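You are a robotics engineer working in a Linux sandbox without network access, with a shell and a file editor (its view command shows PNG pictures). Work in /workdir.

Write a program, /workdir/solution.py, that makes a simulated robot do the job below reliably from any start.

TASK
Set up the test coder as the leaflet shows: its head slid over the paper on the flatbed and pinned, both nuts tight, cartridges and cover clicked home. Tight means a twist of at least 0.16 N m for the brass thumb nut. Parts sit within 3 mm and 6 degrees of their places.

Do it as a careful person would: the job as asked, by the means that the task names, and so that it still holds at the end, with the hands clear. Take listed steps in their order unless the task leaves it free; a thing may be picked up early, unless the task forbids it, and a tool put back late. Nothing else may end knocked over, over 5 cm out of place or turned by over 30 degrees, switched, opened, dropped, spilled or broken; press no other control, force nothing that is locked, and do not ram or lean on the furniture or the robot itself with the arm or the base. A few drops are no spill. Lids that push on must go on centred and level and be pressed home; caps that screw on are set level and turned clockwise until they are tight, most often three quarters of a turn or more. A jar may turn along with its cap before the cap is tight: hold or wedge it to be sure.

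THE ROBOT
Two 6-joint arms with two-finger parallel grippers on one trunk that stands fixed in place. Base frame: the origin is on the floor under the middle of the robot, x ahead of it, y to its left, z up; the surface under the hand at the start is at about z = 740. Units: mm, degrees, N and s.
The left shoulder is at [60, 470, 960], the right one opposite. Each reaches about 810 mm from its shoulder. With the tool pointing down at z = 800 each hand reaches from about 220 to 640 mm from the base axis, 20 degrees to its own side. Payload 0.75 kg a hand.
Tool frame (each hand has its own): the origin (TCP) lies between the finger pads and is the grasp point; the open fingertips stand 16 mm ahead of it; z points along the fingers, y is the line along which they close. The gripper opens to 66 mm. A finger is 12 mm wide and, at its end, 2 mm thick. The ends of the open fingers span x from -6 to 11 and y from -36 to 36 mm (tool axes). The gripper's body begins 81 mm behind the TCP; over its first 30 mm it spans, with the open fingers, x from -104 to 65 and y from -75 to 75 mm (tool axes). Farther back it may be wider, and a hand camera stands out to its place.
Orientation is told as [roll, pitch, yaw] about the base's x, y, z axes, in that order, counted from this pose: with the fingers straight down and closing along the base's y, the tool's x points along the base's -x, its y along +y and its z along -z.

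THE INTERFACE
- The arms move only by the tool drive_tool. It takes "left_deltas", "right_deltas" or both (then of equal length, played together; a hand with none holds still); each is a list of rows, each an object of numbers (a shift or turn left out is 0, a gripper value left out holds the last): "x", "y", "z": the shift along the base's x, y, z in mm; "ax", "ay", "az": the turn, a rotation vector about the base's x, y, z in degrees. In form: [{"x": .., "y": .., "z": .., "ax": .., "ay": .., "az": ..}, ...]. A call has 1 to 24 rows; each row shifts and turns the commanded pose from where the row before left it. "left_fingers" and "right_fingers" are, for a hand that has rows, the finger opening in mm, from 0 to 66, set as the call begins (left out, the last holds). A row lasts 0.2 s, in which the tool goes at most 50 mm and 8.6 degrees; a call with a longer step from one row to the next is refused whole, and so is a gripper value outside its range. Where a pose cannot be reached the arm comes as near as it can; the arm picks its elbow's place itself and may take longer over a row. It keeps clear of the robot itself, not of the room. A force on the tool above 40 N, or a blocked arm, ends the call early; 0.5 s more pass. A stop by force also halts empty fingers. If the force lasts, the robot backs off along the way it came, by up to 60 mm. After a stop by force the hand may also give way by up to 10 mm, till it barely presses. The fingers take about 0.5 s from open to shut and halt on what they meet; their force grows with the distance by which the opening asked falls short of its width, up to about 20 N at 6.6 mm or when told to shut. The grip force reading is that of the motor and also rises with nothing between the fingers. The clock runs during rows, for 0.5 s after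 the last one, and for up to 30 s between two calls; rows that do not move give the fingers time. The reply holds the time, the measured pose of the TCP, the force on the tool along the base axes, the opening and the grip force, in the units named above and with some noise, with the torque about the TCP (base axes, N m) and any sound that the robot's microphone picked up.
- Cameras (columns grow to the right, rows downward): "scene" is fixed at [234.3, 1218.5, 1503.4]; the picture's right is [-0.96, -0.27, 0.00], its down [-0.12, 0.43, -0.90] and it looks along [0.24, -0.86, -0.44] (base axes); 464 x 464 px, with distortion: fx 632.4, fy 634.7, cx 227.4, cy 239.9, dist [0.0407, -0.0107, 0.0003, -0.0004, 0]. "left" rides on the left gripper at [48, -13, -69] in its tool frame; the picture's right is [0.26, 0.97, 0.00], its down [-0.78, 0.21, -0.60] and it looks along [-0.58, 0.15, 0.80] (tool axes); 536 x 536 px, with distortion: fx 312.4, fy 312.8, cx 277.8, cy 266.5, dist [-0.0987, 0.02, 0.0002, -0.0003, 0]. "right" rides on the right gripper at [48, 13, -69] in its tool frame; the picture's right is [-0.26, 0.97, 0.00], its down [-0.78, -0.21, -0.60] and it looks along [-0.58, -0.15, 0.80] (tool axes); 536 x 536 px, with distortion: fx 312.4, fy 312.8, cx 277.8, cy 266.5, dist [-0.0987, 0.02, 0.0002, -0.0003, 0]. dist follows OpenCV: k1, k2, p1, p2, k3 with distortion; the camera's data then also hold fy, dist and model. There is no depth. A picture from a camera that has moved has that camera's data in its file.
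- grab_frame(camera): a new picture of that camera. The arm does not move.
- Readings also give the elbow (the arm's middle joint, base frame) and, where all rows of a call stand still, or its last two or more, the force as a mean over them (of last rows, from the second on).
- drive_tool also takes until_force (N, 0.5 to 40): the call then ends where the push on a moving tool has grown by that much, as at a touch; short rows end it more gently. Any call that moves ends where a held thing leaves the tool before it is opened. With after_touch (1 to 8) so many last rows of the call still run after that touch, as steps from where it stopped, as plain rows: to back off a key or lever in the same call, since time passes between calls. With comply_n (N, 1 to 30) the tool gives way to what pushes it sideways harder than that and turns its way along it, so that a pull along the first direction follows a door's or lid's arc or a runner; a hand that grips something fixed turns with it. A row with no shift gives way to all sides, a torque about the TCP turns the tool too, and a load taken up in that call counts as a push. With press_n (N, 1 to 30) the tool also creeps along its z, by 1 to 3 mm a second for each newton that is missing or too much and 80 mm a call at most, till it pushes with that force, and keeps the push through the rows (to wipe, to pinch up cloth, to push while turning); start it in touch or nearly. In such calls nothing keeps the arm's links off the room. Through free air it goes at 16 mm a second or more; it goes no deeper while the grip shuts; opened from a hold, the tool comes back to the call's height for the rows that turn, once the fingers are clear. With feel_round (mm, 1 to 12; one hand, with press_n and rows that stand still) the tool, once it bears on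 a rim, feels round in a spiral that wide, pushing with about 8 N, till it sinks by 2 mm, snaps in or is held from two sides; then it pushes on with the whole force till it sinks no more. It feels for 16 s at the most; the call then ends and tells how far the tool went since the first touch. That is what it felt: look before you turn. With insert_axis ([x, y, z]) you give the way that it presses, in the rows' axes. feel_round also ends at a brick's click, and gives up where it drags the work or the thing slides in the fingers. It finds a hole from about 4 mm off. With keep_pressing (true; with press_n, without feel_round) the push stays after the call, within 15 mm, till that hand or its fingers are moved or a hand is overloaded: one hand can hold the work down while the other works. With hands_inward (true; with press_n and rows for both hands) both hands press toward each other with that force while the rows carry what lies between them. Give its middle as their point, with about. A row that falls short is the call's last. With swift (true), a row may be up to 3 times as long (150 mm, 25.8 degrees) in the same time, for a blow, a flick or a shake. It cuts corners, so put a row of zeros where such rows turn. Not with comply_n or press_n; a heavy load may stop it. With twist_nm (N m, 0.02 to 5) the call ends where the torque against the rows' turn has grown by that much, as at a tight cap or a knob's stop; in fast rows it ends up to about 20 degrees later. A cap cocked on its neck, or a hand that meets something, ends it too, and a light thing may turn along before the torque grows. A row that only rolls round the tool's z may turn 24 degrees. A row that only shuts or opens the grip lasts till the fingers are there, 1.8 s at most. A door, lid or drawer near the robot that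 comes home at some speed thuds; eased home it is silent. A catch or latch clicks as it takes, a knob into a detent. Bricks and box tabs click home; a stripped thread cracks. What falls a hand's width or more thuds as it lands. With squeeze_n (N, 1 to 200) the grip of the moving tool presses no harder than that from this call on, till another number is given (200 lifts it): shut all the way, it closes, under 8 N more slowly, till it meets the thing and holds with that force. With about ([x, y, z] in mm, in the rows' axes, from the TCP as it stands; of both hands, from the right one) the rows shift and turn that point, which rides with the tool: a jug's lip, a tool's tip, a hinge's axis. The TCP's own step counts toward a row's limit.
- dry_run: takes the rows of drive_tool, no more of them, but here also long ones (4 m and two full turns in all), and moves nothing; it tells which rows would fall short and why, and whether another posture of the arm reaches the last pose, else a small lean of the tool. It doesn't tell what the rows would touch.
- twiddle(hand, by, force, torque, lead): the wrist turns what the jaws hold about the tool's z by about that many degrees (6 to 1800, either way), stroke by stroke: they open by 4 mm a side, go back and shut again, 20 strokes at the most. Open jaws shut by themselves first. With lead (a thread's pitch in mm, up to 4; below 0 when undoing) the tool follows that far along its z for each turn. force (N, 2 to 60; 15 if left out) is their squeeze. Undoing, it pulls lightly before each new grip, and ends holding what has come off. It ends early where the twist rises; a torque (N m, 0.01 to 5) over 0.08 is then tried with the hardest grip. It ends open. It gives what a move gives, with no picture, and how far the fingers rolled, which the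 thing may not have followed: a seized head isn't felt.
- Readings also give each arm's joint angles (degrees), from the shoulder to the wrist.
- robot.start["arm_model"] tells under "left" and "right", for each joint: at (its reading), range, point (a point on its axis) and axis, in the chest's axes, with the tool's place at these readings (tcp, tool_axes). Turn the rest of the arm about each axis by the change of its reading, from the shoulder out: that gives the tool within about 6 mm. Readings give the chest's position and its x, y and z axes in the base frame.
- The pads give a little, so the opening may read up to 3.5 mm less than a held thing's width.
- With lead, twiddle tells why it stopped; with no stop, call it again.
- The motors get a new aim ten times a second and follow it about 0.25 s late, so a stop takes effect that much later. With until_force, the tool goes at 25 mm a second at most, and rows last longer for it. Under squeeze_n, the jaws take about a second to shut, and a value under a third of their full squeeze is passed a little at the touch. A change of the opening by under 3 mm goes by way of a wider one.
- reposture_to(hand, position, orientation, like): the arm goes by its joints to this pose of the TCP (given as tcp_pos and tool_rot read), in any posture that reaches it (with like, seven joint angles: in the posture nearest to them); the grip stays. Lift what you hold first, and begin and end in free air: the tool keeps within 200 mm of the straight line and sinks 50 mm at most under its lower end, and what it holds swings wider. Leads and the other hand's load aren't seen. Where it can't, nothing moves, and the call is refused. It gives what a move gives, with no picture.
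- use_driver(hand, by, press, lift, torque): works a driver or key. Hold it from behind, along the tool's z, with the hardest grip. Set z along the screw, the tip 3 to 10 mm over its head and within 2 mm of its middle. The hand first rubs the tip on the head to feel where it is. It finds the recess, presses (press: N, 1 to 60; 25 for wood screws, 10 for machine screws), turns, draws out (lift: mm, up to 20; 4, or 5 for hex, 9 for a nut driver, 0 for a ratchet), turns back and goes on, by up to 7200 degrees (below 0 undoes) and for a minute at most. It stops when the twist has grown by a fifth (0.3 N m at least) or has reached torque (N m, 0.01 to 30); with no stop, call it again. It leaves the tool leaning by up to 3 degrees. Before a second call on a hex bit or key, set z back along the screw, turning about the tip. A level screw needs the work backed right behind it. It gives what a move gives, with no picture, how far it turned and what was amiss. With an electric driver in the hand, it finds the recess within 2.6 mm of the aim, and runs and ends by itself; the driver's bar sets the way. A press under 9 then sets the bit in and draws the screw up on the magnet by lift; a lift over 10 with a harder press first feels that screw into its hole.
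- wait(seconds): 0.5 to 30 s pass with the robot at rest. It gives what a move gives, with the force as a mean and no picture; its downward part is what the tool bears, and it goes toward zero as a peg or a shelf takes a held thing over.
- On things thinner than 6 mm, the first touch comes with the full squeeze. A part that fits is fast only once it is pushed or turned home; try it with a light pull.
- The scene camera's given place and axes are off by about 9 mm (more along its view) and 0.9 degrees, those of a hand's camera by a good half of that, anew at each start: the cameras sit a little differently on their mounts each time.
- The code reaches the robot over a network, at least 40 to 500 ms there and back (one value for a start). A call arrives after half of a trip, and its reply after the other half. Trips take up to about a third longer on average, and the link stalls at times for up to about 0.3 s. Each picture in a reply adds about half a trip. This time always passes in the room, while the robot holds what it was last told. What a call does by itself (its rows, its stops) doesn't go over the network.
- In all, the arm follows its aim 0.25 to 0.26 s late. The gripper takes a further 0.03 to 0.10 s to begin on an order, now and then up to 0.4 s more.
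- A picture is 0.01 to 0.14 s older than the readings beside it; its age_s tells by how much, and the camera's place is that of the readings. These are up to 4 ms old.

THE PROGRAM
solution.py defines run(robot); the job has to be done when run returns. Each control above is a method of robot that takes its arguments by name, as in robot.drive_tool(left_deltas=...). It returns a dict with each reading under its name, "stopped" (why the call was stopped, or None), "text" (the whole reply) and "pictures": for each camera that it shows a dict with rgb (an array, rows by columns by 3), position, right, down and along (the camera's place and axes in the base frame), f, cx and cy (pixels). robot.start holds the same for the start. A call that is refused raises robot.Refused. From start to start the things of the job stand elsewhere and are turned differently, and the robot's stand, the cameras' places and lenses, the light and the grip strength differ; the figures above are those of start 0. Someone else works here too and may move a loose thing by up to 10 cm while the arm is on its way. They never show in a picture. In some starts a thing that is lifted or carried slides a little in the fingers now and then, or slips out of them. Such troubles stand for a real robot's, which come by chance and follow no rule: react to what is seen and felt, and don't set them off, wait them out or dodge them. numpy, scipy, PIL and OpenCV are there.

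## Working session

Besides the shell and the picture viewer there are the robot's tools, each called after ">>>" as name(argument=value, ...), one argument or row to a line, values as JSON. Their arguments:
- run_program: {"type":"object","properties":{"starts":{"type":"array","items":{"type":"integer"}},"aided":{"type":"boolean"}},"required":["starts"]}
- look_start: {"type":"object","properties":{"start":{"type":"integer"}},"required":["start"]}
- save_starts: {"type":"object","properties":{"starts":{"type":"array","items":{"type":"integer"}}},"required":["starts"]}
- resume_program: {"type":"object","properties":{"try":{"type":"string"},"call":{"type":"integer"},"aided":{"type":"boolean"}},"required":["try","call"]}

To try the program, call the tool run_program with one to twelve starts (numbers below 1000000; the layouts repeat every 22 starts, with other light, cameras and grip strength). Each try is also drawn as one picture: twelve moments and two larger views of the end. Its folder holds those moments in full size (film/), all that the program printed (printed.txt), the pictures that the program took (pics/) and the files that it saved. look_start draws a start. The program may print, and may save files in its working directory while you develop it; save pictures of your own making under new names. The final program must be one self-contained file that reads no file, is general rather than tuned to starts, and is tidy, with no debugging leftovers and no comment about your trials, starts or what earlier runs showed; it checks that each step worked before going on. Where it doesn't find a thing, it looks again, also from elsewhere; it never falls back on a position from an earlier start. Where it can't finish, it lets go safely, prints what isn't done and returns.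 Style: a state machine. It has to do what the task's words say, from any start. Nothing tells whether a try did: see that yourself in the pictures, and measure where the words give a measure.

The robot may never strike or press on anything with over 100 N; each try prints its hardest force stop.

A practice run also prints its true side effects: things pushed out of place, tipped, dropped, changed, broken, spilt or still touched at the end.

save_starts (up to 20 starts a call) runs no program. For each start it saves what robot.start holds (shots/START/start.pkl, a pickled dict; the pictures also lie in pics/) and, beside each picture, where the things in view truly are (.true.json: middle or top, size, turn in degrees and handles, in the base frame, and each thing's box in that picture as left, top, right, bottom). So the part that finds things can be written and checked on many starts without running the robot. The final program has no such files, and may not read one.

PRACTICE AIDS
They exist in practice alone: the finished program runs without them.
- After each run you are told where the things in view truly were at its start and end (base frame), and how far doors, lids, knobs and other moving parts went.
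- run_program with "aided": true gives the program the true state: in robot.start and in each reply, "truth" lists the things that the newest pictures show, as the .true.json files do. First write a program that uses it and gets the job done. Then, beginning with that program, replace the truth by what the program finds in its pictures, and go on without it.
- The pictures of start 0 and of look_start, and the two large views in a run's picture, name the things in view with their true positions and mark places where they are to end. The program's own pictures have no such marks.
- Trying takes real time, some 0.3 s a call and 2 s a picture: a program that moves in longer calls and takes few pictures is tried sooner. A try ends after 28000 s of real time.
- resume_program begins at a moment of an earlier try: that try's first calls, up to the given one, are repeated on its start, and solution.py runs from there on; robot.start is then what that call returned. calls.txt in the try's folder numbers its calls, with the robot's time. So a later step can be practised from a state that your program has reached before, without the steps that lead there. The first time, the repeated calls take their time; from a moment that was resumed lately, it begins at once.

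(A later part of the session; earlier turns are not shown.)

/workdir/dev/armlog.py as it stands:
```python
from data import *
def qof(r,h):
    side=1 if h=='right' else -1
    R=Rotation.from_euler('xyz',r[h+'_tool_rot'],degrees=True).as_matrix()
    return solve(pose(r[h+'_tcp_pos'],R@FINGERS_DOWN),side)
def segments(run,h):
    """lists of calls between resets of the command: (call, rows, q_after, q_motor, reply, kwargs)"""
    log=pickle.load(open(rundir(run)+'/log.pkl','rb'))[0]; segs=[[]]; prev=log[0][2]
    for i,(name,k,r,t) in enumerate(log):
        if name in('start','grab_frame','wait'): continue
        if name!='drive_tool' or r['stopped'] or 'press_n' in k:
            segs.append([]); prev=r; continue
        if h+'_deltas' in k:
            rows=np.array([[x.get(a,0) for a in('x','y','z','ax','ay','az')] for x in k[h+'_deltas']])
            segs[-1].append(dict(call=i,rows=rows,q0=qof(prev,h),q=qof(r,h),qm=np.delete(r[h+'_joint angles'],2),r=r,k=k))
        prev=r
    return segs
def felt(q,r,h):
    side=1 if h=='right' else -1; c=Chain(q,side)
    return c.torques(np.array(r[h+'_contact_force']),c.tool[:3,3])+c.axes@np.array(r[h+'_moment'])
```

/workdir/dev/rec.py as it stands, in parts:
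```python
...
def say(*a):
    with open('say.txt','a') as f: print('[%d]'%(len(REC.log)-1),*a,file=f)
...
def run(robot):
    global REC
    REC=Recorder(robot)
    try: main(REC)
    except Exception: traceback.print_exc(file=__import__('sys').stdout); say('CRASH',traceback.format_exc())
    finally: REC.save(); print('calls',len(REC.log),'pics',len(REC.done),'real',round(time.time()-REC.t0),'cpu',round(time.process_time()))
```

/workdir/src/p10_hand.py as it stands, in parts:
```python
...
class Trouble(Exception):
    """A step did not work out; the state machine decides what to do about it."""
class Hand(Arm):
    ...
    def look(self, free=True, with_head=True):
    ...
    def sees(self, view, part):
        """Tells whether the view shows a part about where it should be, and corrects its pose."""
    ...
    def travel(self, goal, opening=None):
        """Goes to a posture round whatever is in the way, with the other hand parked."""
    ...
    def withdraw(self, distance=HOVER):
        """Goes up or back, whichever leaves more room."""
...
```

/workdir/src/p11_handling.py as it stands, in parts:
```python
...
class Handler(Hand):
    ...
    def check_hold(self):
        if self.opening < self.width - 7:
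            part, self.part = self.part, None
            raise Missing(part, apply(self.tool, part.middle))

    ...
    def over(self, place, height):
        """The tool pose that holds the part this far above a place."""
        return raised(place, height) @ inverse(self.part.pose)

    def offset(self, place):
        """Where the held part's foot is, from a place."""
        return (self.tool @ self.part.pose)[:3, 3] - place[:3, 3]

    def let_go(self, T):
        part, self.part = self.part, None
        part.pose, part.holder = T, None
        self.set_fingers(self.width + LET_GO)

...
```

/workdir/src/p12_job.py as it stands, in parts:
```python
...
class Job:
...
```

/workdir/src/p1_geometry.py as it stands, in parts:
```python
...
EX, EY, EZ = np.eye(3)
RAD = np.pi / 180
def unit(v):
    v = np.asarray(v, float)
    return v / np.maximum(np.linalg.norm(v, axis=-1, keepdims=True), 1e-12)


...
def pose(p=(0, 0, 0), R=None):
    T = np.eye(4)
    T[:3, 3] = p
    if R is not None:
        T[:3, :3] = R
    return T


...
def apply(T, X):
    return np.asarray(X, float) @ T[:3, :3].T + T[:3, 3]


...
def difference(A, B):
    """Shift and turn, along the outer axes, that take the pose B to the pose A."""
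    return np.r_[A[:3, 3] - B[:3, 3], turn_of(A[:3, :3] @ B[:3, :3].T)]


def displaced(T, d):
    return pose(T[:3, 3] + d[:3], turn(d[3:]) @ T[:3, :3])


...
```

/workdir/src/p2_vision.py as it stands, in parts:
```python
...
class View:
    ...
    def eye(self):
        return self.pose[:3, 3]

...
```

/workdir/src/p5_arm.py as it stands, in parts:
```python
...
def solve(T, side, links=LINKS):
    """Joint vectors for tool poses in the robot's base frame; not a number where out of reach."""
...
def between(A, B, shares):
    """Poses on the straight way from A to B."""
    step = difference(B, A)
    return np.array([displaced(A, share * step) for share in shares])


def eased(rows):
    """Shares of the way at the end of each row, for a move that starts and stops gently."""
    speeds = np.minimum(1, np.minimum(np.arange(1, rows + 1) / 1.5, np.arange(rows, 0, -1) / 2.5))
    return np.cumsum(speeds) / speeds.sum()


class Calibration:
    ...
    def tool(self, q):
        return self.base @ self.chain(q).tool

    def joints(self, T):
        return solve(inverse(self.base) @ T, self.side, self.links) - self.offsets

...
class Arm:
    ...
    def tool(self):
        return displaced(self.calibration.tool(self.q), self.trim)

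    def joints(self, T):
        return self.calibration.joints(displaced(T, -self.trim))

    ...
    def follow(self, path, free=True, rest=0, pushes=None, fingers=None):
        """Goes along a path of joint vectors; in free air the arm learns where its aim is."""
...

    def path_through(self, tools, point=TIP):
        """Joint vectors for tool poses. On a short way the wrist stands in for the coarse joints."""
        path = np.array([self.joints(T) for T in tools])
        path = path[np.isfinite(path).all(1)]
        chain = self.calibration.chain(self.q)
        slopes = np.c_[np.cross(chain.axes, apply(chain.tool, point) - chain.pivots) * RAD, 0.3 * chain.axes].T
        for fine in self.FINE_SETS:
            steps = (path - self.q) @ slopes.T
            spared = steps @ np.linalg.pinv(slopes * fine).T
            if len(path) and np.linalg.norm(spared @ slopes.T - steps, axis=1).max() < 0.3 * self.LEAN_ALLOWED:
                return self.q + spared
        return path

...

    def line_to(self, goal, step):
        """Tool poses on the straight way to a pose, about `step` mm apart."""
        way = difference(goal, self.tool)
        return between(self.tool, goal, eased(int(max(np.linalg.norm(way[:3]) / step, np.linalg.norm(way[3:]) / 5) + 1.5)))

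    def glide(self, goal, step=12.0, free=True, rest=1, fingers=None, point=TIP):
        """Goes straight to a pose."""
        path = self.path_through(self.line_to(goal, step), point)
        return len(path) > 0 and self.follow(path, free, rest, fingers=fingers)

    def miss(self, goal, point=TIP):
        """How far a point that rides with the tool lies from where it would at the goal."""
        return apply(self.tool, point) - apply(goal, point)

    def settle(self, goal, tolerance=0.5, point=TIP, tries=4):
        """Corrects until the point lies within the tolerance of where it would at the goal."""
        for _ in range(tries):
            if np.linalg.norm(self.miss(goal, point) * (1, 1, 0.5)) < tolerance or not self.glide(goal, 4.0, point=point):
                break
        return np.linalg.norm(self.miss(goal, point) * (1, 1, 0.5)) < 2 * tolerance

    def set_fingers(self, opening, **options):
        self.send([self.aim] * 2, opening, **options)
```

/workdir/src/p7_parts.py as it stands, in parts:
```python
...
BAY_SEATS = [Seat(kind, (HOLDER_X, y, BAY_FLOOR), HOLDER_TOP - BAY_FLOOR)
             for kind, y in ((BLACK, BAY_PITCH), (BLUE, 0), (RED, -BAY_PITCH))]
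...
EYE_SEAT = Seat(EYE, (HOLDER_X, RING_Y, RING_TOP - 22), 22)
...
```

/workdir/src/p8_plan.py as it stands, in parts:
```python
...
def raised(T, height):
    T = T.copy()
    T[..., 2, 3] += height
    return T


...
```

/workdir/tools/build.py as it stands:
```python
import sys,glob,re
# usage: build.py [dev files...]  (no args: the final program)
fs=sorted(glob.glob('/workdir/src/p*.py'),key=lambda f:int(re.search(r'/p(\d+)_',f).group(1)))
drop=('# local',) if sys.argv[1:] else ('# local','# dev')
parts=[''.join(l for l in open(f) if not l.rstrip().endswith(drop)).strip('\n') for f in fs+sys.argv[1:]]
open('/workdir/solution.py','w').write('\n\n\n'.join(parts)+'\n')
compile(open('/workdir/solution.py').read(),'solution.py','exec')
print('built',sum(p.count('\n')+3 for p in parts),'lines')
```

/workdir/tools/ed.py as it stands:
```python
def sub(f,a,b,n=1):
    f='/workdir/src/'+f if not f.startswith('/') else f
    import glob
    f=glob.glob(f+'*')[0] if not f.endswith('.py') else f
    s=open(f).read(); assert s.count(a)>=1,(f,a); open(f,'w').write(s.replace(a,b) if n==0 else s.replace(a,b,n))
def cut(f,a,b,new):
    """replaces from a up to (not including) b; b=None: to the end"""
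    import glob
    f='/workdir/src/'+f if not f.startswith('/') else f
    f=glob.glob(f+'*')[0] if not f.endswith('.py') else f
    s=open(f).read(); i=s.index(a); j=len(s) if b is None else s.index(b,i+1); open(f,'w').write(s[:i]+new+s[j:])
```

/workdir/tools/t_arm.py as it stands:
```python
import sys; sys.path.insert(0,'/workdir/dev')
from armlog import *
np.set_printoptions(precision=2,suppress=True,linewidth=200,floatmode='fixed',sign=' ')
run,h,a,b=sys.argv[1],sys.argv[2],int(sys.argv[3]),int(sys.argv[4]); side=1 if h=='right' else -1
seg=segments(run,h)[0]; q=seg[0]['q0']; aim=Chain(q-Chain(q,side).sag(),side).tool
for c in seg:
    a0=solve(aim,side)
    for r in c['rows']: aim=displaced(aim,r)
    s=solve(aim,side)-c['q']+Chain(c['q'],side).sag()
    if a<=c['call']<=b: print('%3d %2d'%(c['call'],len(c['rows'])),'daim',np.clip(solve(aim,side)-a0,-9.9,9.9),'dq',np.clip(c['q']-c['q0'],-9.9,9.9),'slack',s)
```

>>> run_program(
  starts=[8,9,12],
  aided=true,
)

```text
start 8: the program ran to its end; ended at 443 s after 270 calls; force stops 0; side effects: none; picture: runs/016_start8/film.png
truly, at the start (base frame, mm): paper guide middle [609.0, -273.0, 748.0], turned 163.0 degrees; paper guide middle [366.0, -184.0, 748.0], turned -73.0 degrees; hold-down roller middle [462.0, -250.0, 760.0], turned -90.0 degrees; lock pin middle [283.0, -170.0, 750.0], turned 99.0 degrees; photo eye middle [426.0, -391.0, 764.0], turned 43.0 degrees; brass thumb nut middle [374.0, -351.0, 748.0], turned 168.0 degrees; brass thumb nut middle [668.0, -217.0, 748.0], turned -154.0 degrees; print cartridge middle [414.0, 286.0, 770.0], turned -71.0 degrees; print cartridge middle [487.0, 323.0, 770.0], turned 26.0 degrees; print cartridge middle [317.0, 456.0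, 770.0], turned 86.0 degrees; head cover middle [431.0, 479.0, 765.0], turned 91.0 degrees; coder head middle [474.0, 147.0, 807.0], slid to 0.0 (shut 0.0, open 215.0)
truly, at the end (base frame, mm): paper guide middle [609.0, -273.0, 748.0], turned 163.0 degrees; paper guide middle [366.0, -184.0, 748.0], turned -73.0 degrees; hold-down roller middle [462.0, -250.0, 760.0], turned -90.0 degrees; lock pin middle [283.0, -170.0, 750.0], turned 99.0 degrees; photo eye middle [426.0, -391.0, 764.0], turned 43.0 degrees; brass thumb nut middle [374.0, -351.0, 748.0], turned 168.0 degrees; brass thumb nut middle [668.0, -217.0, 748.0], turned -154.0 degrees; print cartridge middle [414.0, 286.0, 770.0], turned -71.0 degrees; print cartridge middle [487.0, 323.0, 770.0], turned 26.0 degrees; print cartridge middle [317.0, 456.0, 770.0], turned 86.0 degrees; head cover middle [431.0, 479.0, 765.0], turned 91.0 degrees; coder head middle [474.0, 147.0, 807.0], slid to 0.0 (shut 0.0, open 215.0); leaflet middle [723.0, 306.0, 873.0], turned -82.0 degrees
truly, parts that move: coder head slides from 0 (shut) to 215 (open) mm: 0 at the start, 0 to 0 on the way, 0 at the end
calls 271 pics 0 real 201 cpu 4

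start 9: the program ran to its end; ended at 105 s after 63 calls; force stops 0; side effects: none; picture: runs/016_start9/film.png
truly, at the start (base frame, mm): paper guide middle [284.0, -84.0, 748.0], turned 117.0 degrees; paper guide middle [322.0, -210.0, 748.0], turned 93.0 degrees; hold-down roller middle [462.0, -150.0, 760.0], turned -90.0 degrees; lock pin middle [316.0, -303.0, 750.0], turned -124.0 degrees; photo eye middle [568.0, -223.0, 764.0], turned -94.0 degrees; brass thumb nut middle [394.0, -68.0, 748.0], turned 96.0 degrees; brass thumb nut middle [321.0, -164.0, 748.0], turned 76.0 degrees; print cartridge middle [339.0, 384.0, 770.0], turned 150.0 degrees; print cartridge middle [597.0, 297.0, 770.0], turned 96.0 degrees; print cartridge middle [314.0, 609.0, 770.0], turned -37.0 degrees; head cover middle [563.0, 396.0, 765.0], turned 87.0 degrees; coder head middle [474.0, 247.0, 807.0], slid to 0.0 (shut 0.0, open 215.0)
truly, at the end (base frame, mm): paper guide middle [284.0, -84.0, 748.0], turned 117.0 degrees; paper guide middle [322.0, -210.0, 748.0], turned 93.0 degrees; hold-down roller middle [462.0, -150.0, 760.0], turned -90.0 degrees; lock pin middle [316.0, -303.0, 750.0], turned -124.0 degrees; photo eye middle [568.0, -223.0, 764.0], turned -94.0 degrees; brass thumb nut middle [394.0, -68.0, 748.0], turned 96.0 degrees; brass thumb nut middle [321.0, -164.0, 748.0], turned 76.0 degrees; print cartridge middle [339.0, 384.0, 770.0], turned 150.0 degrees; print cartridge middle [597.0, 297.0, 770.0], turned 96.0 degrees; print cartridge middle [314.0, 609.0, 770.0], turned -37.0 degrees; head cover middle [563.0, 396.0, 765.0], turned 87.0 degrees; coder head middle [474.0, 247.0, 807.0], slid to 0.0 (shut 0.0, open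 215.0)
truly, parts that move: coder head slides from 0 (shut) to 215 (open) mm: 0 at the start, 0 to 0 on the way, 0 at the end
  r = _umath_linalg.det(a, signature=signature)
Traceback (most recent call last):
  File "solution.py", line 2195, in run
    try: main(REC)
         ~~~~^^^^^
  File "solution.py", line 2213, in main
    arm.swing([arm.joints(shifted(T,rng.uniform(-30,30,3)+(0,0,70)))])
    ~~~~~~~~~^^^^^^^^^^^^^^^^^^^^^^^^^^^^^^^^^^^^^^^^^^^^^^^^^^^^^^^^^
  File "solution.py", line 790, in swing
    steps = differences(tools[1:], tools[:-1])
  File "solution.py", line 617, in differences
    turns = Rotation.from_matrix(A[:, :3, :3] @ np.swapaxes(B[:, :3, :3], 1, 2)).as_rotvec(degrees=True)
            ~~~~~~~~~~~~~~~~~~~~^^^^^^^^^^^^^^^^^^^^^^^^^^^^^^^^^^^^^^^^^^^^^^^^
  File "scipy/spatial/transform/_rotation.pyx", line 1159, in scipy.spatial.transform._rotation.Rotation.from_matrix
numpy.linalg.LinAlgError: SVD did not converge
calls 64 pics 0 real 56 cpu 2

start 12: the program ran to its end; ended at 418 s after 270 calls; force stops 0; side effects: none; picture: runs/016_start12/film.png
truly, at the start (base frame, mm): paper guide middle [615.0, -204.0, 748.0], turned -166.0 degrees; paper guide middle [470.0, -415.0, 748.0], turned -65.0 degrees; hold-down roller middle [462.0, -250.0, 760.0], turned -90.0 degrees; lock pin middle [346.0, -189.0, 750.0], turned 170.0 degrees; photo eye middle [328.0, -365.0, 764.0], turned -149.0 degrees; brass thumb nut middle [393.0, -243.0, 748.0], turned -15.0 degrees; brass thumb nut middle [379.0, -330.0, 748.0], turned -105.0 degrees; print cartridge middle [443.0, 314.0, 770.0], turned 179.0 degrees; print cartridge middle [375.0, 411.0, 770.0], turned 115.0 degrees; print cartridge middle [244.0,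 1.0, 770.0], turned 0.0 degrees; head cover middle [529.0, 381.0, 765.0], turned -122.0 degrees; coder head middle [474.0, 147.0, 807.0], slid to 0.0 (shut 0.0, open 215.0)
truly, at the end (base frame, mm): paper guide middle [615.0, -204.0, 748.0], turned -166.0 degrees; paper guide middle [470.0, -415.0, 748.0], turned -65.0 degrees; hold-down roller middle [462.0, -250.0, 760.0], turned -90.0 degrees; lock pin middle [346.0, -189.0, 750.0], turned 170.0 degrees; photo eye middle [328.0, -365.0, 764.0], turned -149.0 degrees; brass thumb nut middle [393.0, -243.0, 748.0], turned -15.0 degrees; brass thumb nut middle [379.0, -330.0, 748.0], turned -105.0 degrees; print cartridge middle [443.0, 314.0, 770.0], turned 179.0 degrees; print cartridge middle [375.0, 411.0, 770.0], turned 115.0 degrees; print cartridge middle [244.0, 1.0, 770.0], turned 0.0 degrees; head cover middle [529.0, 381.0, 765.0], turned -122.0 degrees; coder head middle [474.0, 147.0, 807.0], slid to 0.0 (shut 0.0, open 215.0); leaflet middle [759.0, 364.0, 873.0], turned -107.0 degrees
truly, parts that move: coder head slides from 0 (shut) to 215 (open) mm: 0 at the start, 0 to 0 on the way, 0 at the end
calls 271 pics 0 real 193 cpu 4
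```

```bash
cd /workdir && cat runs/016_start{8,12}/say.txt | cut -c1-150; timeout 100 python3 tools/t_arm.py 016_start8 left 28 56
```

```text
[270] full     lat [ 1.40  0.60  0.79  0.91  0.78  0.71  0.91  0.72] 
          z [ 0.86  0.89  0.77  0.99  0.73  0.65  0.74  0.96] 
      zmean [-0.33  0.41 -0.25 -0.17 -0.15 -0.07 -0.29 -0.02] 
       tilt [ 0.31  0.27  0.31  0.20  0.24  0.23  0.29  0.29]
[270] noelbow  lat [ 1.38  1.16  1.08  0.99  1.21  0.90  0.94  0.67] 
          z [ 1.31  1.24  0.82  1.00  1.35  0.61  0.69  1.04] 
      zmean [ 0.10  0.65  0.04  0.44  0.51 -0.07 -0.31  0.38] 
       tilt [ 0.53  0.37  0.38  0.50  0.63  0.65  0.73  0.43]
[270] wrist    lat [ 0.97  0.79  1.33  1.27  0.71  0.90  0.89  0.77] 
          z [ 0.88  1.11  1.03  1.68  0.97  0.88  0.52  1.02] 
      zmean [ 0.52  0.60  0.40 -0.36 -0.34 -0.30 -0.07  0.45] 
       tilt [ 0.35  0.32  0.40  0.65  0.61  0.73  0.70  0.50]
[270] full     lat [ 1.26  0.90  0.76  0.78  0.68  0.98  1.06  1.25] 
          z [ 1.37  1.05  0.72  0.63  1.03  1.06  1.12  1.01] 
      zmean [-0.75  0.81  0.38 -0.22  0.19 -0.38 -0.10 -0.19] 
       tilt [ 0.28  0.13  0.20  0.23  0.20  0.28  0.18  0.24]
[270] noelbow  lat [ 1.38  1.18  1.22  1.23  1.16  0.82  0.91  1.05] 
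          z [ 1.75  1.10  0.90  0.85  1.64  0.97  0.80  1.29] 
      zmean [ 0.80  0.88 -0.21  0.57 -0.77 -0.73 -0.16  0.94] 
       tilt [ 0.30  0.27  0.44  0.46  0.68  0.52  0.51  0.45]
[270] wrist    lat [ 1.27  1.01  1.06  1.29  0.89  1.05  0.68  0.77] 
          z [ 1.97  1.42  1.50  1.42  1.19  1.23  0.97  1.09] 
      zmean [ 0.63  0.45  0.53  0.63 -0.18 -0.09 -0.09  0.32] 
       tilt [ 0.25  0.32  0.35  0.55  0.68  0.68  0.65  0.38]
 28  6 daim [-6.30 -5.24 -9.90  1.70 -0.29 -9.90] dq [-6.04 -3.71 -9.47  1.27 -0.43 -9.90] slack [-0.26 -1.10 -0.51  0.20  0.16 -0.42]
 29  9 daim [ 2.24  2.49  9.90 -3.01 -9.90  5.18] dq [ 2.01  1.03  9.90 -3.42 -9.90  5.55] slack [-0.03  0.33  0.72  0.62 -0.47 -0.79]
 30  6 daim [-0.14  1.30  1.44  0.58 -2.98 -0.44] dq [-0.06  1.37  1.44  0.70 -3.07 -0.57] slack [-0.11  0.27  0.70  0.49 -0.37 -0.67]
 31  4 daim [ 0.12  0.31  0.32 -0.78 -0.64  0.86] dq [-0.00  0.13  0.36 -0.21 -0.57  0.30] slack [ 0.01  0.45  0.66 -0.07 -0.44 -0.11]
 32  4 daim [ 0.03  0.34  0.22 -0.33 -0.52  0.35] dq [ 0.05  0.50  0.25 -0.49 -0.77  0.42] slack [-0.01  0.30  0.62  0.09 -0.19 -0.19]
 33  4 daim [-0.13  0.24  0.21 -0.10 -0.40  0.17] dq [-0.02  0.23  0.22  0.08 -0.59 -0.13] slack [-0.12  0.32  0.61 -0.09 -0.01  0.10]
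 34  3 daim [ 0.00 -0.74 -0.87 -0.08  0.44  0.15] dq [-0.02  0.06 -0.08 -0.21  0.18  0.34] slack [-0.10 -0.48 -0.18  0.05  0.25 -0.08]
 35  3 daim [-0.00 -0.74  0.42  0.34  0.06 -0.17] dq [ 0.02 -0.01 -0.02 -0.21  0.40  0.27] slack [-0.13 -1.21  0.26  0.60 -0.08 -0.53]
 36  4 daim [-0.00  1.69  0.66  0.02 -0.91 -0.24] dq [-0.06  0.24  0.33  0.55 -1.03 -0.71] slack [-0.07  0.24  0.59  0.06  0.05 -0.05]
 37  5 daim [ 1.54 -8.31 -3.35  0.65  9.84  0.32] dq [ 1.26 -7.08 -2.26  0.60  9.49  0.26] slack [ 0.22 -1.06 -0.46  0.12  0.40  0.00]
 38  6 daim [-1.46  5.97  0.55 -0.37 -5.06 -1.23] dq [-0.94  4.53 -0.07 -0.43 -4.69 -0.52] slack [-0.30  0.43  0.15  0.17  0.03 -0.71]
 39  6 daim [-0.22  1.32  1.65 -0.19 -2.39  0.65] dq [-0.16  1.28  1.28 -0.45 -2.22  0.56] slack [-0.35  0.48  0.52  0.44 -0.15 -0.63]
 40  4 daim [-0.07  0.53 -0.41  0.49 -0.26 -0.48] dq [-0.18  0.71 -0.08  0.71 -0.28 -0.65] slack [-0.25  0.30  0.18  0.21 -0.13 -0.45]
 41  3 daim [ 0.29  0.33 -0.08 -0.60 -0.04  0.64] dq [-0.01  0.26  0.05 -0.21 -0.27  0.19] slack [ 0.05  0.37  0.05 -0.18  0.10  0.00]
 42  4 daim [ 0.06  0.34  0.06 -0.19 -0.16  0.24] dq [-0.00  0.40 -0.04 -0.11 -0.13  0.12] slack [ 0.11  0.31  0.15 -0.25  0.07  0.12]
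 43  3 daim [ 0.05 -1.48 -0.06 -0.06  0.43  0.09] dq [ 0.02 -0.02 -0.03 -0.53  0.50  0.34] slack [ 0.14 -1.14  0.12  0.22 -0.00 -0.13]
 44  3 daim [ 0.04  0.74 -0.02  0.50 -0.41 -0.41] dq [ 0.06 -0.06  0.08  0.81 -0.31 -0.57] slack [ 0.11 -0.34  0.02 -0.09 -0.10  0.03]
 45  5 daim [-0.12 -0.84  1.50 -0.93 -1.80  0.98] dq [ 0.02 -0.06  0.81 -1.21 -1.56  1.06] slack [-0.03 -1.12  0.71  0.20 -0.34 -0.05]
 46  6 daim [ 0.82 -7.69 -8.78  2.61  9.90 -2.94] dq [ 0.79 -7.93 -7.39  2.17  9.90 -2.26] slack [ 0.00 -0.94 -0.64  0.64  0.37 -0.73]
 47  9 daim [-1.04  6.86  6.40 -1.05 -9.90  1.06] dq [-0.67  5.51  5.29 -0.96 -9.90  1.31] slack [-0.38  0.46  0.44  0.55 -0.02 -0.99]
 48  6 daim [-0.14  1.25  1.33 -0.31 -2.50  0.13] dq [-0.35  1.29  1.29  0.39 -2.64 -0.82] slack [-0.16  0.43  0.47 -0.16  0.11 -0.04]
 49  4 daim [ 0.07  0.47 -0.43  0.39 -0.11 -0.06] dq [-0.02  0.55 -0.07 -0.13 -0.15  0.23] slack [-0.07  0.35  0.11  0.37  0.15 -0.32]
 50  4 daim [-0.02  0.35 -0.06  0.36  0.32 -0.18] dq [ 0.00  0.36  0.07  0.48  0.09 -0.24] slack [-0.09  0.35 -0.03  0.24  0.38 -0.26]
 51  4 daim [ 0.00  0.32  0.07 -0.56 -0.59  0.47] dq [-0.02  0.21  0.01 -0.80 -0.47  0.99] slack [-0.07  0.46  0.03  0.49  0.27 -0.78]
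 52  3 daim [ 0.35  0.04  0.01 -0.58  0.44  0.53] dq [ 0.22  0.10 -0.01 -0.37  0.31 -0.04] slack [ 0.06  0.40  0.06  0.28  0.39 -0.20]
 53  3 daim [-0.13 -0.73 -0.02  0.43 -0.34 -0.02] dq [ 0.07 -0.00 -0.01  0.19  0.19  0.18] slack [-0.14 -0.33  0.05  0.52 -0.14 -0.40]
 54  4 daim [-0.10 -0.80  1.43 -0.80 -1.80  0.42] dq [-0.03 -0.02  1.02 -0.43 -1.89  0.23] slack [-0.21 -1.11  0.45  0.15 -0.04 -0.21]
 55  6 daim [ 2.48  9.90 -9.90  5.56  9.90 -6.82] dq [ 2.33  8.43 -9.90  5.43  9.90 -6.72] slack [-0.05  0.62 -0.76  0.27  0.64 -0.31]
 56  6 daim [ 0.74 -5.84  9.90 -1.10 -7.39  2.13] dq [ 0.60 -4.19  9.90 -0.75 -6.73  1.57] slack [ 0.09 -1.10  0.42 -0.07 -0.02  0.24]
```

```bash
cd /workdir && PYTHONPATH=tools python3 - <<'EOF'
from ed import *
cut('p5_','    def path_through(','    def miss(','''    def line_to(self, goal, step):
        """Joint vectors on the straight way to a pose, about `step` mm apart."""
        start, way = self.tool, difference(goal, self.tool)
        rows = int(max(np.linalg.norm(way[:3]) / step, np.linalg.norm(way[3:]) / 5) + 1.5)
        path = np.array([self.joints(T) for T in between(start, goal, eased(rows))])
        return path[np.isfinite(path).all(1)]

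    def glide(self, goal, step=12.0, free=True, rest=1, fingers=None):
        """Goes straight to a pose."""
        path = self.line_to(goal, step)
        return len(path) > 0 and self.follow(path, free, rest, fingers=fingers)

    def rub(self, point, shifts, forces):
        """Shifts a point that rides with the tool while it bears down with these forces.

        The wrist alone moves it sideways, since a turn of the shoulder or the elbow would upset the force.
        """
        chain, base = self.calibration.chain(self.q), self.calibration.base[:3, :3]
        slopes = np.c_[np.cross(chain.axes, apply(chain.tool, point) - chain.pivots) @ base.T * RAD, chain.axes[:, 2]]
        slopes *= np.array([0, 1, 0, 1, 1, 1])[:, None]
        path = self.q + shifts @ np.linalg.solve(slopes @ slopes.T + 0.05 * np.eye(6), slopes[:, :3]).T
        path[:, 1] = np.maximum.accumulate(np.maximum(path[:, 1], self.q[1] + 0.03))
        return self.follow(path, False, 1, np.outer(np.broadcast_to(forces, len(path)), -EZ))

''')
sub('p5_','self.glide(goal, 4.0, point=point)','self.glide(goal, 4.0)')
EOF
cat > dev/x_enter.py <<'EOF'
rng=np.random.default_rng(5)
def attempt(s,place,lead,v):
    way=unit(np.r_[rng.choice([-1,1])*0.8,rng.choice([-1,1]),0])
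    lean,back={'plain':(0,0),'spiral':(0,0),'tilt4':(4.5,2.3),'tilt2':(2.8,2.0)}[v]
    start=displaced(place,np.r_[-back*way,lean*np.cross(EZ,way)])
    s.glide(s.over(start,lead+9),5.0); s.look()
    s.glide(s.over(start,lead+5),4.0); s.glide(s.over(start,lead+3),3.0)
    foot=s.part.pose[:3,3]; o=s.offset(start)-lead*EZ; o0=s.offset(place)
    touch=-o-0.7*EZ
    down=[touch*(1,1,k) for k in (0.4,0.8,1,1)]; f=[0,0,1.5,3]
    if v=='spiral':
        t=np.arange(1,18); r=0.5+2.0*t/17
        side=np.c_[r*np.cos(t*0.9),r*np.sin(t*0.9),0*t]; side[-1]=0
    elif v=='plain': side=np.zeros((1,3))
    else: side=np.outer(np.linspace(0,2*back+0.8,8)[1:],way)
    s.rub(foot,np.vstack([down,touch+side]),np.r_[f,[3.5]*len(side)])
    o1=s.offset(place)-lead*EZ; f1=s.force[2]
    s.rub(foot,np.outer((0.4,0.7,1,1),(-0.5*o1[0],-0.5*o1[1],-2.5)),3.0)
    o2=s.offset(place)-lead*EZ; f2=s.force[2]
    s.look(free=False); o3=s.offset(place)-lead*EZ
    T=s.tool@s.part.pose
    say('TRY',s.part.kind.name,v,'way',way[:2],'miss',o,'slid',o1,round(f1),'pushed',o2,round(f2),'seen',o3,'tilt',difference(T,place)[3:])
    return o3[2]<-3.2
_fit=Handler.fit
def fit(s,seat,move):
    place=move.place
    s.travel(s.joints(s.over(place,seat.lead+15))); s.check_hold(); s.look()
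    for i in range(12):
        attempt(s,place,seat.lead,['plain','spiral','tilt4','tilt2'][i%4])
        s.glide(raised(s.tool,seat.lead+14-s.offset(place)[2]),5.0,free=False); s.check_hold()
    for i in range(5):
        if attempt(s,place,seat.lead,'tilt4'): break
        s.glide(raised(s.tool,seat.lead+14-s.offset(place)[2]),5.0,free=False); s.check_hold()
    else: raise Trouble('not in')
    s.glide(s.over(place,seat.lead-12),3.0,free=False); s.glide(s.over(place,3),4.0,free=False)
    for force in (4,8,12):
        s.rub(s.part.pose[:3,3],np.outer((0.5,1,1),(0,0,-s.offset(place)[2]-0.5)),force); say('PRESS',force,s.offset(place),s.force,s.reply.get('heard'))
        if s.reply.get('heard'): break
    s.rub(s.part.pose[:3,3],np.zeros((1,3)),-3)
    part=s.part; s.let_go(place); part.seat=seat; s.withdraw(); s.sees(s.look(),copy.copy(part))
Handler.fit=fit
def main(robot):
    job=Job(robot); job.steps=BAY_SEATS[:2]+[EYE_SEAT]; job.run()
EOF
python3 tools/build.py dev/rec.py dev/x_enter.py
```

```text
built 2242 lines
```

>>> run_program(
  starts=[1,8,9],
  aided=true,
)

```text
start 1: the program ran to its end; ended at 1153 s after 596 calls; force stops 0; side effects: none; picture: runs/017_start1/film.png
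truly, at the start (base frame, mm): paper guide middle [333.0, -373.0, 748.0], turned 64.0 degrees; paper guide middle [378.0, -305.0, 748.0], turned 75.0 degrees; hold-down roller middle [512.0, -300.0, 760.0], turned -90.0 degrees; lock pin middle [643.0, -318.0, 750.0], turned -8.0 degrees; photo eye middle [368.0, -254.0, 764.0], turned 136.0 degrees; brass thumb nut middle [721.0, -194.0, 748.0], turned 35.0 degrees; brass thumb nut middle [490.0, -427.0, 748.0], turned -162.0 degrees; print cartridge middle [509.0, 314.0, 770.0], turned 129.0 degrees; print cartridge middle [398.0, 329.0, 770.0], turned 41.0 degrees; print cartridge middle [498.0, 235.0, 770.0], turned -18.0 degrees; head cover middle [473.0, 468.0, 765.0], turned -32.0 degrees; coder head middle [524.0, 97.0, 807.0], slid to 0.0 (shut 0.0, open 215.0)
truly, at the end (base frame, mm): paper guide middle [333.0, -373.0, 748.0], turned 64.0 degrees; paper guide middle [378.0, -305.0, 748.0], turned 75.0 degrees; hold-down roller middle [512.0, -300.0, 760.0], turned -90.0 degrees; photo eye middle [484.0, 151.0, 806.0], turned -31.0 degrees; brass thumb nut middle [490.0, -427.0, 748.0], turned -162.0 degrees; print cartridge middle [484.0, 118.0, 805.0], turned 90.0 degrees; print cartridge middle [484.0, 94.0, 804.0], turned 90.0 degrees; print cartridge middle [498.0, 235.0, 770.0], turned -18.0 degrees; head cover middle [473.0, 468.0, 765.0], turned -32.0 degrees
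truly, parts that move: coder head slides from 0 (shut) to 215 (open) mm: 0 at the start, 0 to 6.3 on the way, 0.8 at the end
calls 597 pics 154 real 907 cpu 91

start 8: the program ran to its end; ended at 751 s after 416 calls; force stops 0; side effects: none; picture: runs/017_start8/film.png
truly, at the start (base frame, mm): paper guide middle [609.0, -273.0, 748.0], turned 163.0 degrees; paper guide middle [366.0, -184.0, 748.0], turned -73.0 degrees; hold-down roller middle [462.0, -250.0, 760.0], turned -90.0 degrees; lock pin middle [283.0, -170.0, 750.0], turned 99.0 degrees; photo eye middle [426.0, -391.0, 764.0], turned 43.0 degrees; brass thumb nut middle [374.0, -351.0, 748.0], turned 168.0 degrees; brass thumb nut middle [668.0, -217.0, 748.0], turned -154.0 degrees; print cartridge middle [414.0, 286.0, 770.0], turned -71.0 degrees; print cartridge middle [487.0, 323.0, 770.0], turned 26.0 degrees; print cartridge middle [317.0, 456.0, 770.0], turned 86.0 degrees; head cover middle [431.0, 479.0, 765.0], turned 91.0 degrees; coder head middle [474.0, 147.0, 807.0], slid to 0.0 (shut 0.0, open 215.0)
truly, at the end (base frame, mm): paper guide middle [609.0, -273.0, 748.0], turned 163.0 degrees; paper guide middle [366.0, -184.0, 748.0], turned -73.0 degrees; hold-down roller middle [462.0, -250.0, 760.0], turned -90.0 degrees; photo eye middle [434.0, 201.0, 806.0], turned 120.0 degrees; brass thumb nut middle [374.0, -351.0, 748.0], turned 168.0 degrees; brass thumb nut middle [668.0, -217.0, 748.0], turned -154.0 degrees; print cartridge middle [434.0, 169.0, 804.0], turned 90.0 degrees; print cartridge middle [434.0, 144.0, 805.0], turned -90.0 degrees; print cartridge middle [317.0, 456.0, 770.0], turned 86.0 degrees; head cover middle [431.0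, 479.0, 765.0], turned 91.0 degrees
truly, parts that move: coder head slides from 0 (shut) to 215 (open) mm: 0 at the start, 0 to 3.7 on the way, 0.5 at the end
calls 417 pics 109 real 642 cpu 86

start 9: the program ran to its end; ended at 765 s after 418 calls; force stops 0; side effects: none; picture: runs/017_start9/film.png
truly, at the start (base frame, mm): paper guide middle [284.0, -84.0, 748.0], turned 117.0 degrees; paper guide middle [322.0, -210.0, 748.0], turned 93.0 degrees; hold-down roller middle [462.0, -150.0, 760.0], turned -90.0 degrees; lock pin middle [316.0, -303.0, 750.0], turned -124.0 degrees; photo eye middle [568.0, -223.0, 764.0], turned -94.0 degrees; brass thumb nut middle [394.0, -68.0, 748.0], turned 96.0 degrees; brass thumb nut middle [321.0, -164.0, 748.0], turned 76.0 degrees; print cartridge middle [339.0, 384.0, 770.0], turned 150.0 degrees; print cartridge middle [597.0, 297.0, 770.0], turned 96.0 degrees; print cartridge middle [314.0, 609.0, 770.0], turned -37.0 degrees; head cover middle [563.0, 396.0, 765.0], turned 87.0 degrees; coder head middle [474.0, 247.0, 807.0], slid to 0.0 (shut 0.0, open 215.0)
truly, at the end (base frame, mm): paper guide middle [284.0, -84.0, 748.0], turned 117.0 degrees; paper guide middle [322.0, -210.0, 748.0], turned 93.0 degrees; hold-down roller middle [462.0, -150.0, 760.0], turned -90.0 degrees; lock pin middle [316.0, -303.0, 750.0], turned -124.0 degrees; photo eye middle [434.0, 301.0, 806.0], turned -142.0 degrees; brass thumb nut middle [321.0, -164.0, 748.0], turned 76.0 degrees; print cartridge middle [434.0, 269.0, 804.0], turned -90.0 degrees; print cartridge middle [434.0, 245.0, 804.0], turned -90.0 degrees; print cartridge middle [314.0, 609.0, 770.0], turned -37.0 degrees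; head cover middle [563.0, 396.0, 765.0], turned 87.0 degrees; coder head middle [474.0, 247.0, 807.0], slid to 0.3 (shut 0.0, open 215.0)
truly, parts that move: coder head slides from 0 (shut) to 215 (open) mm: 0 at the start, 0 to 1 on the way, 0.3 at the end
calls 419 pics 109 real 631 cpu 80
```

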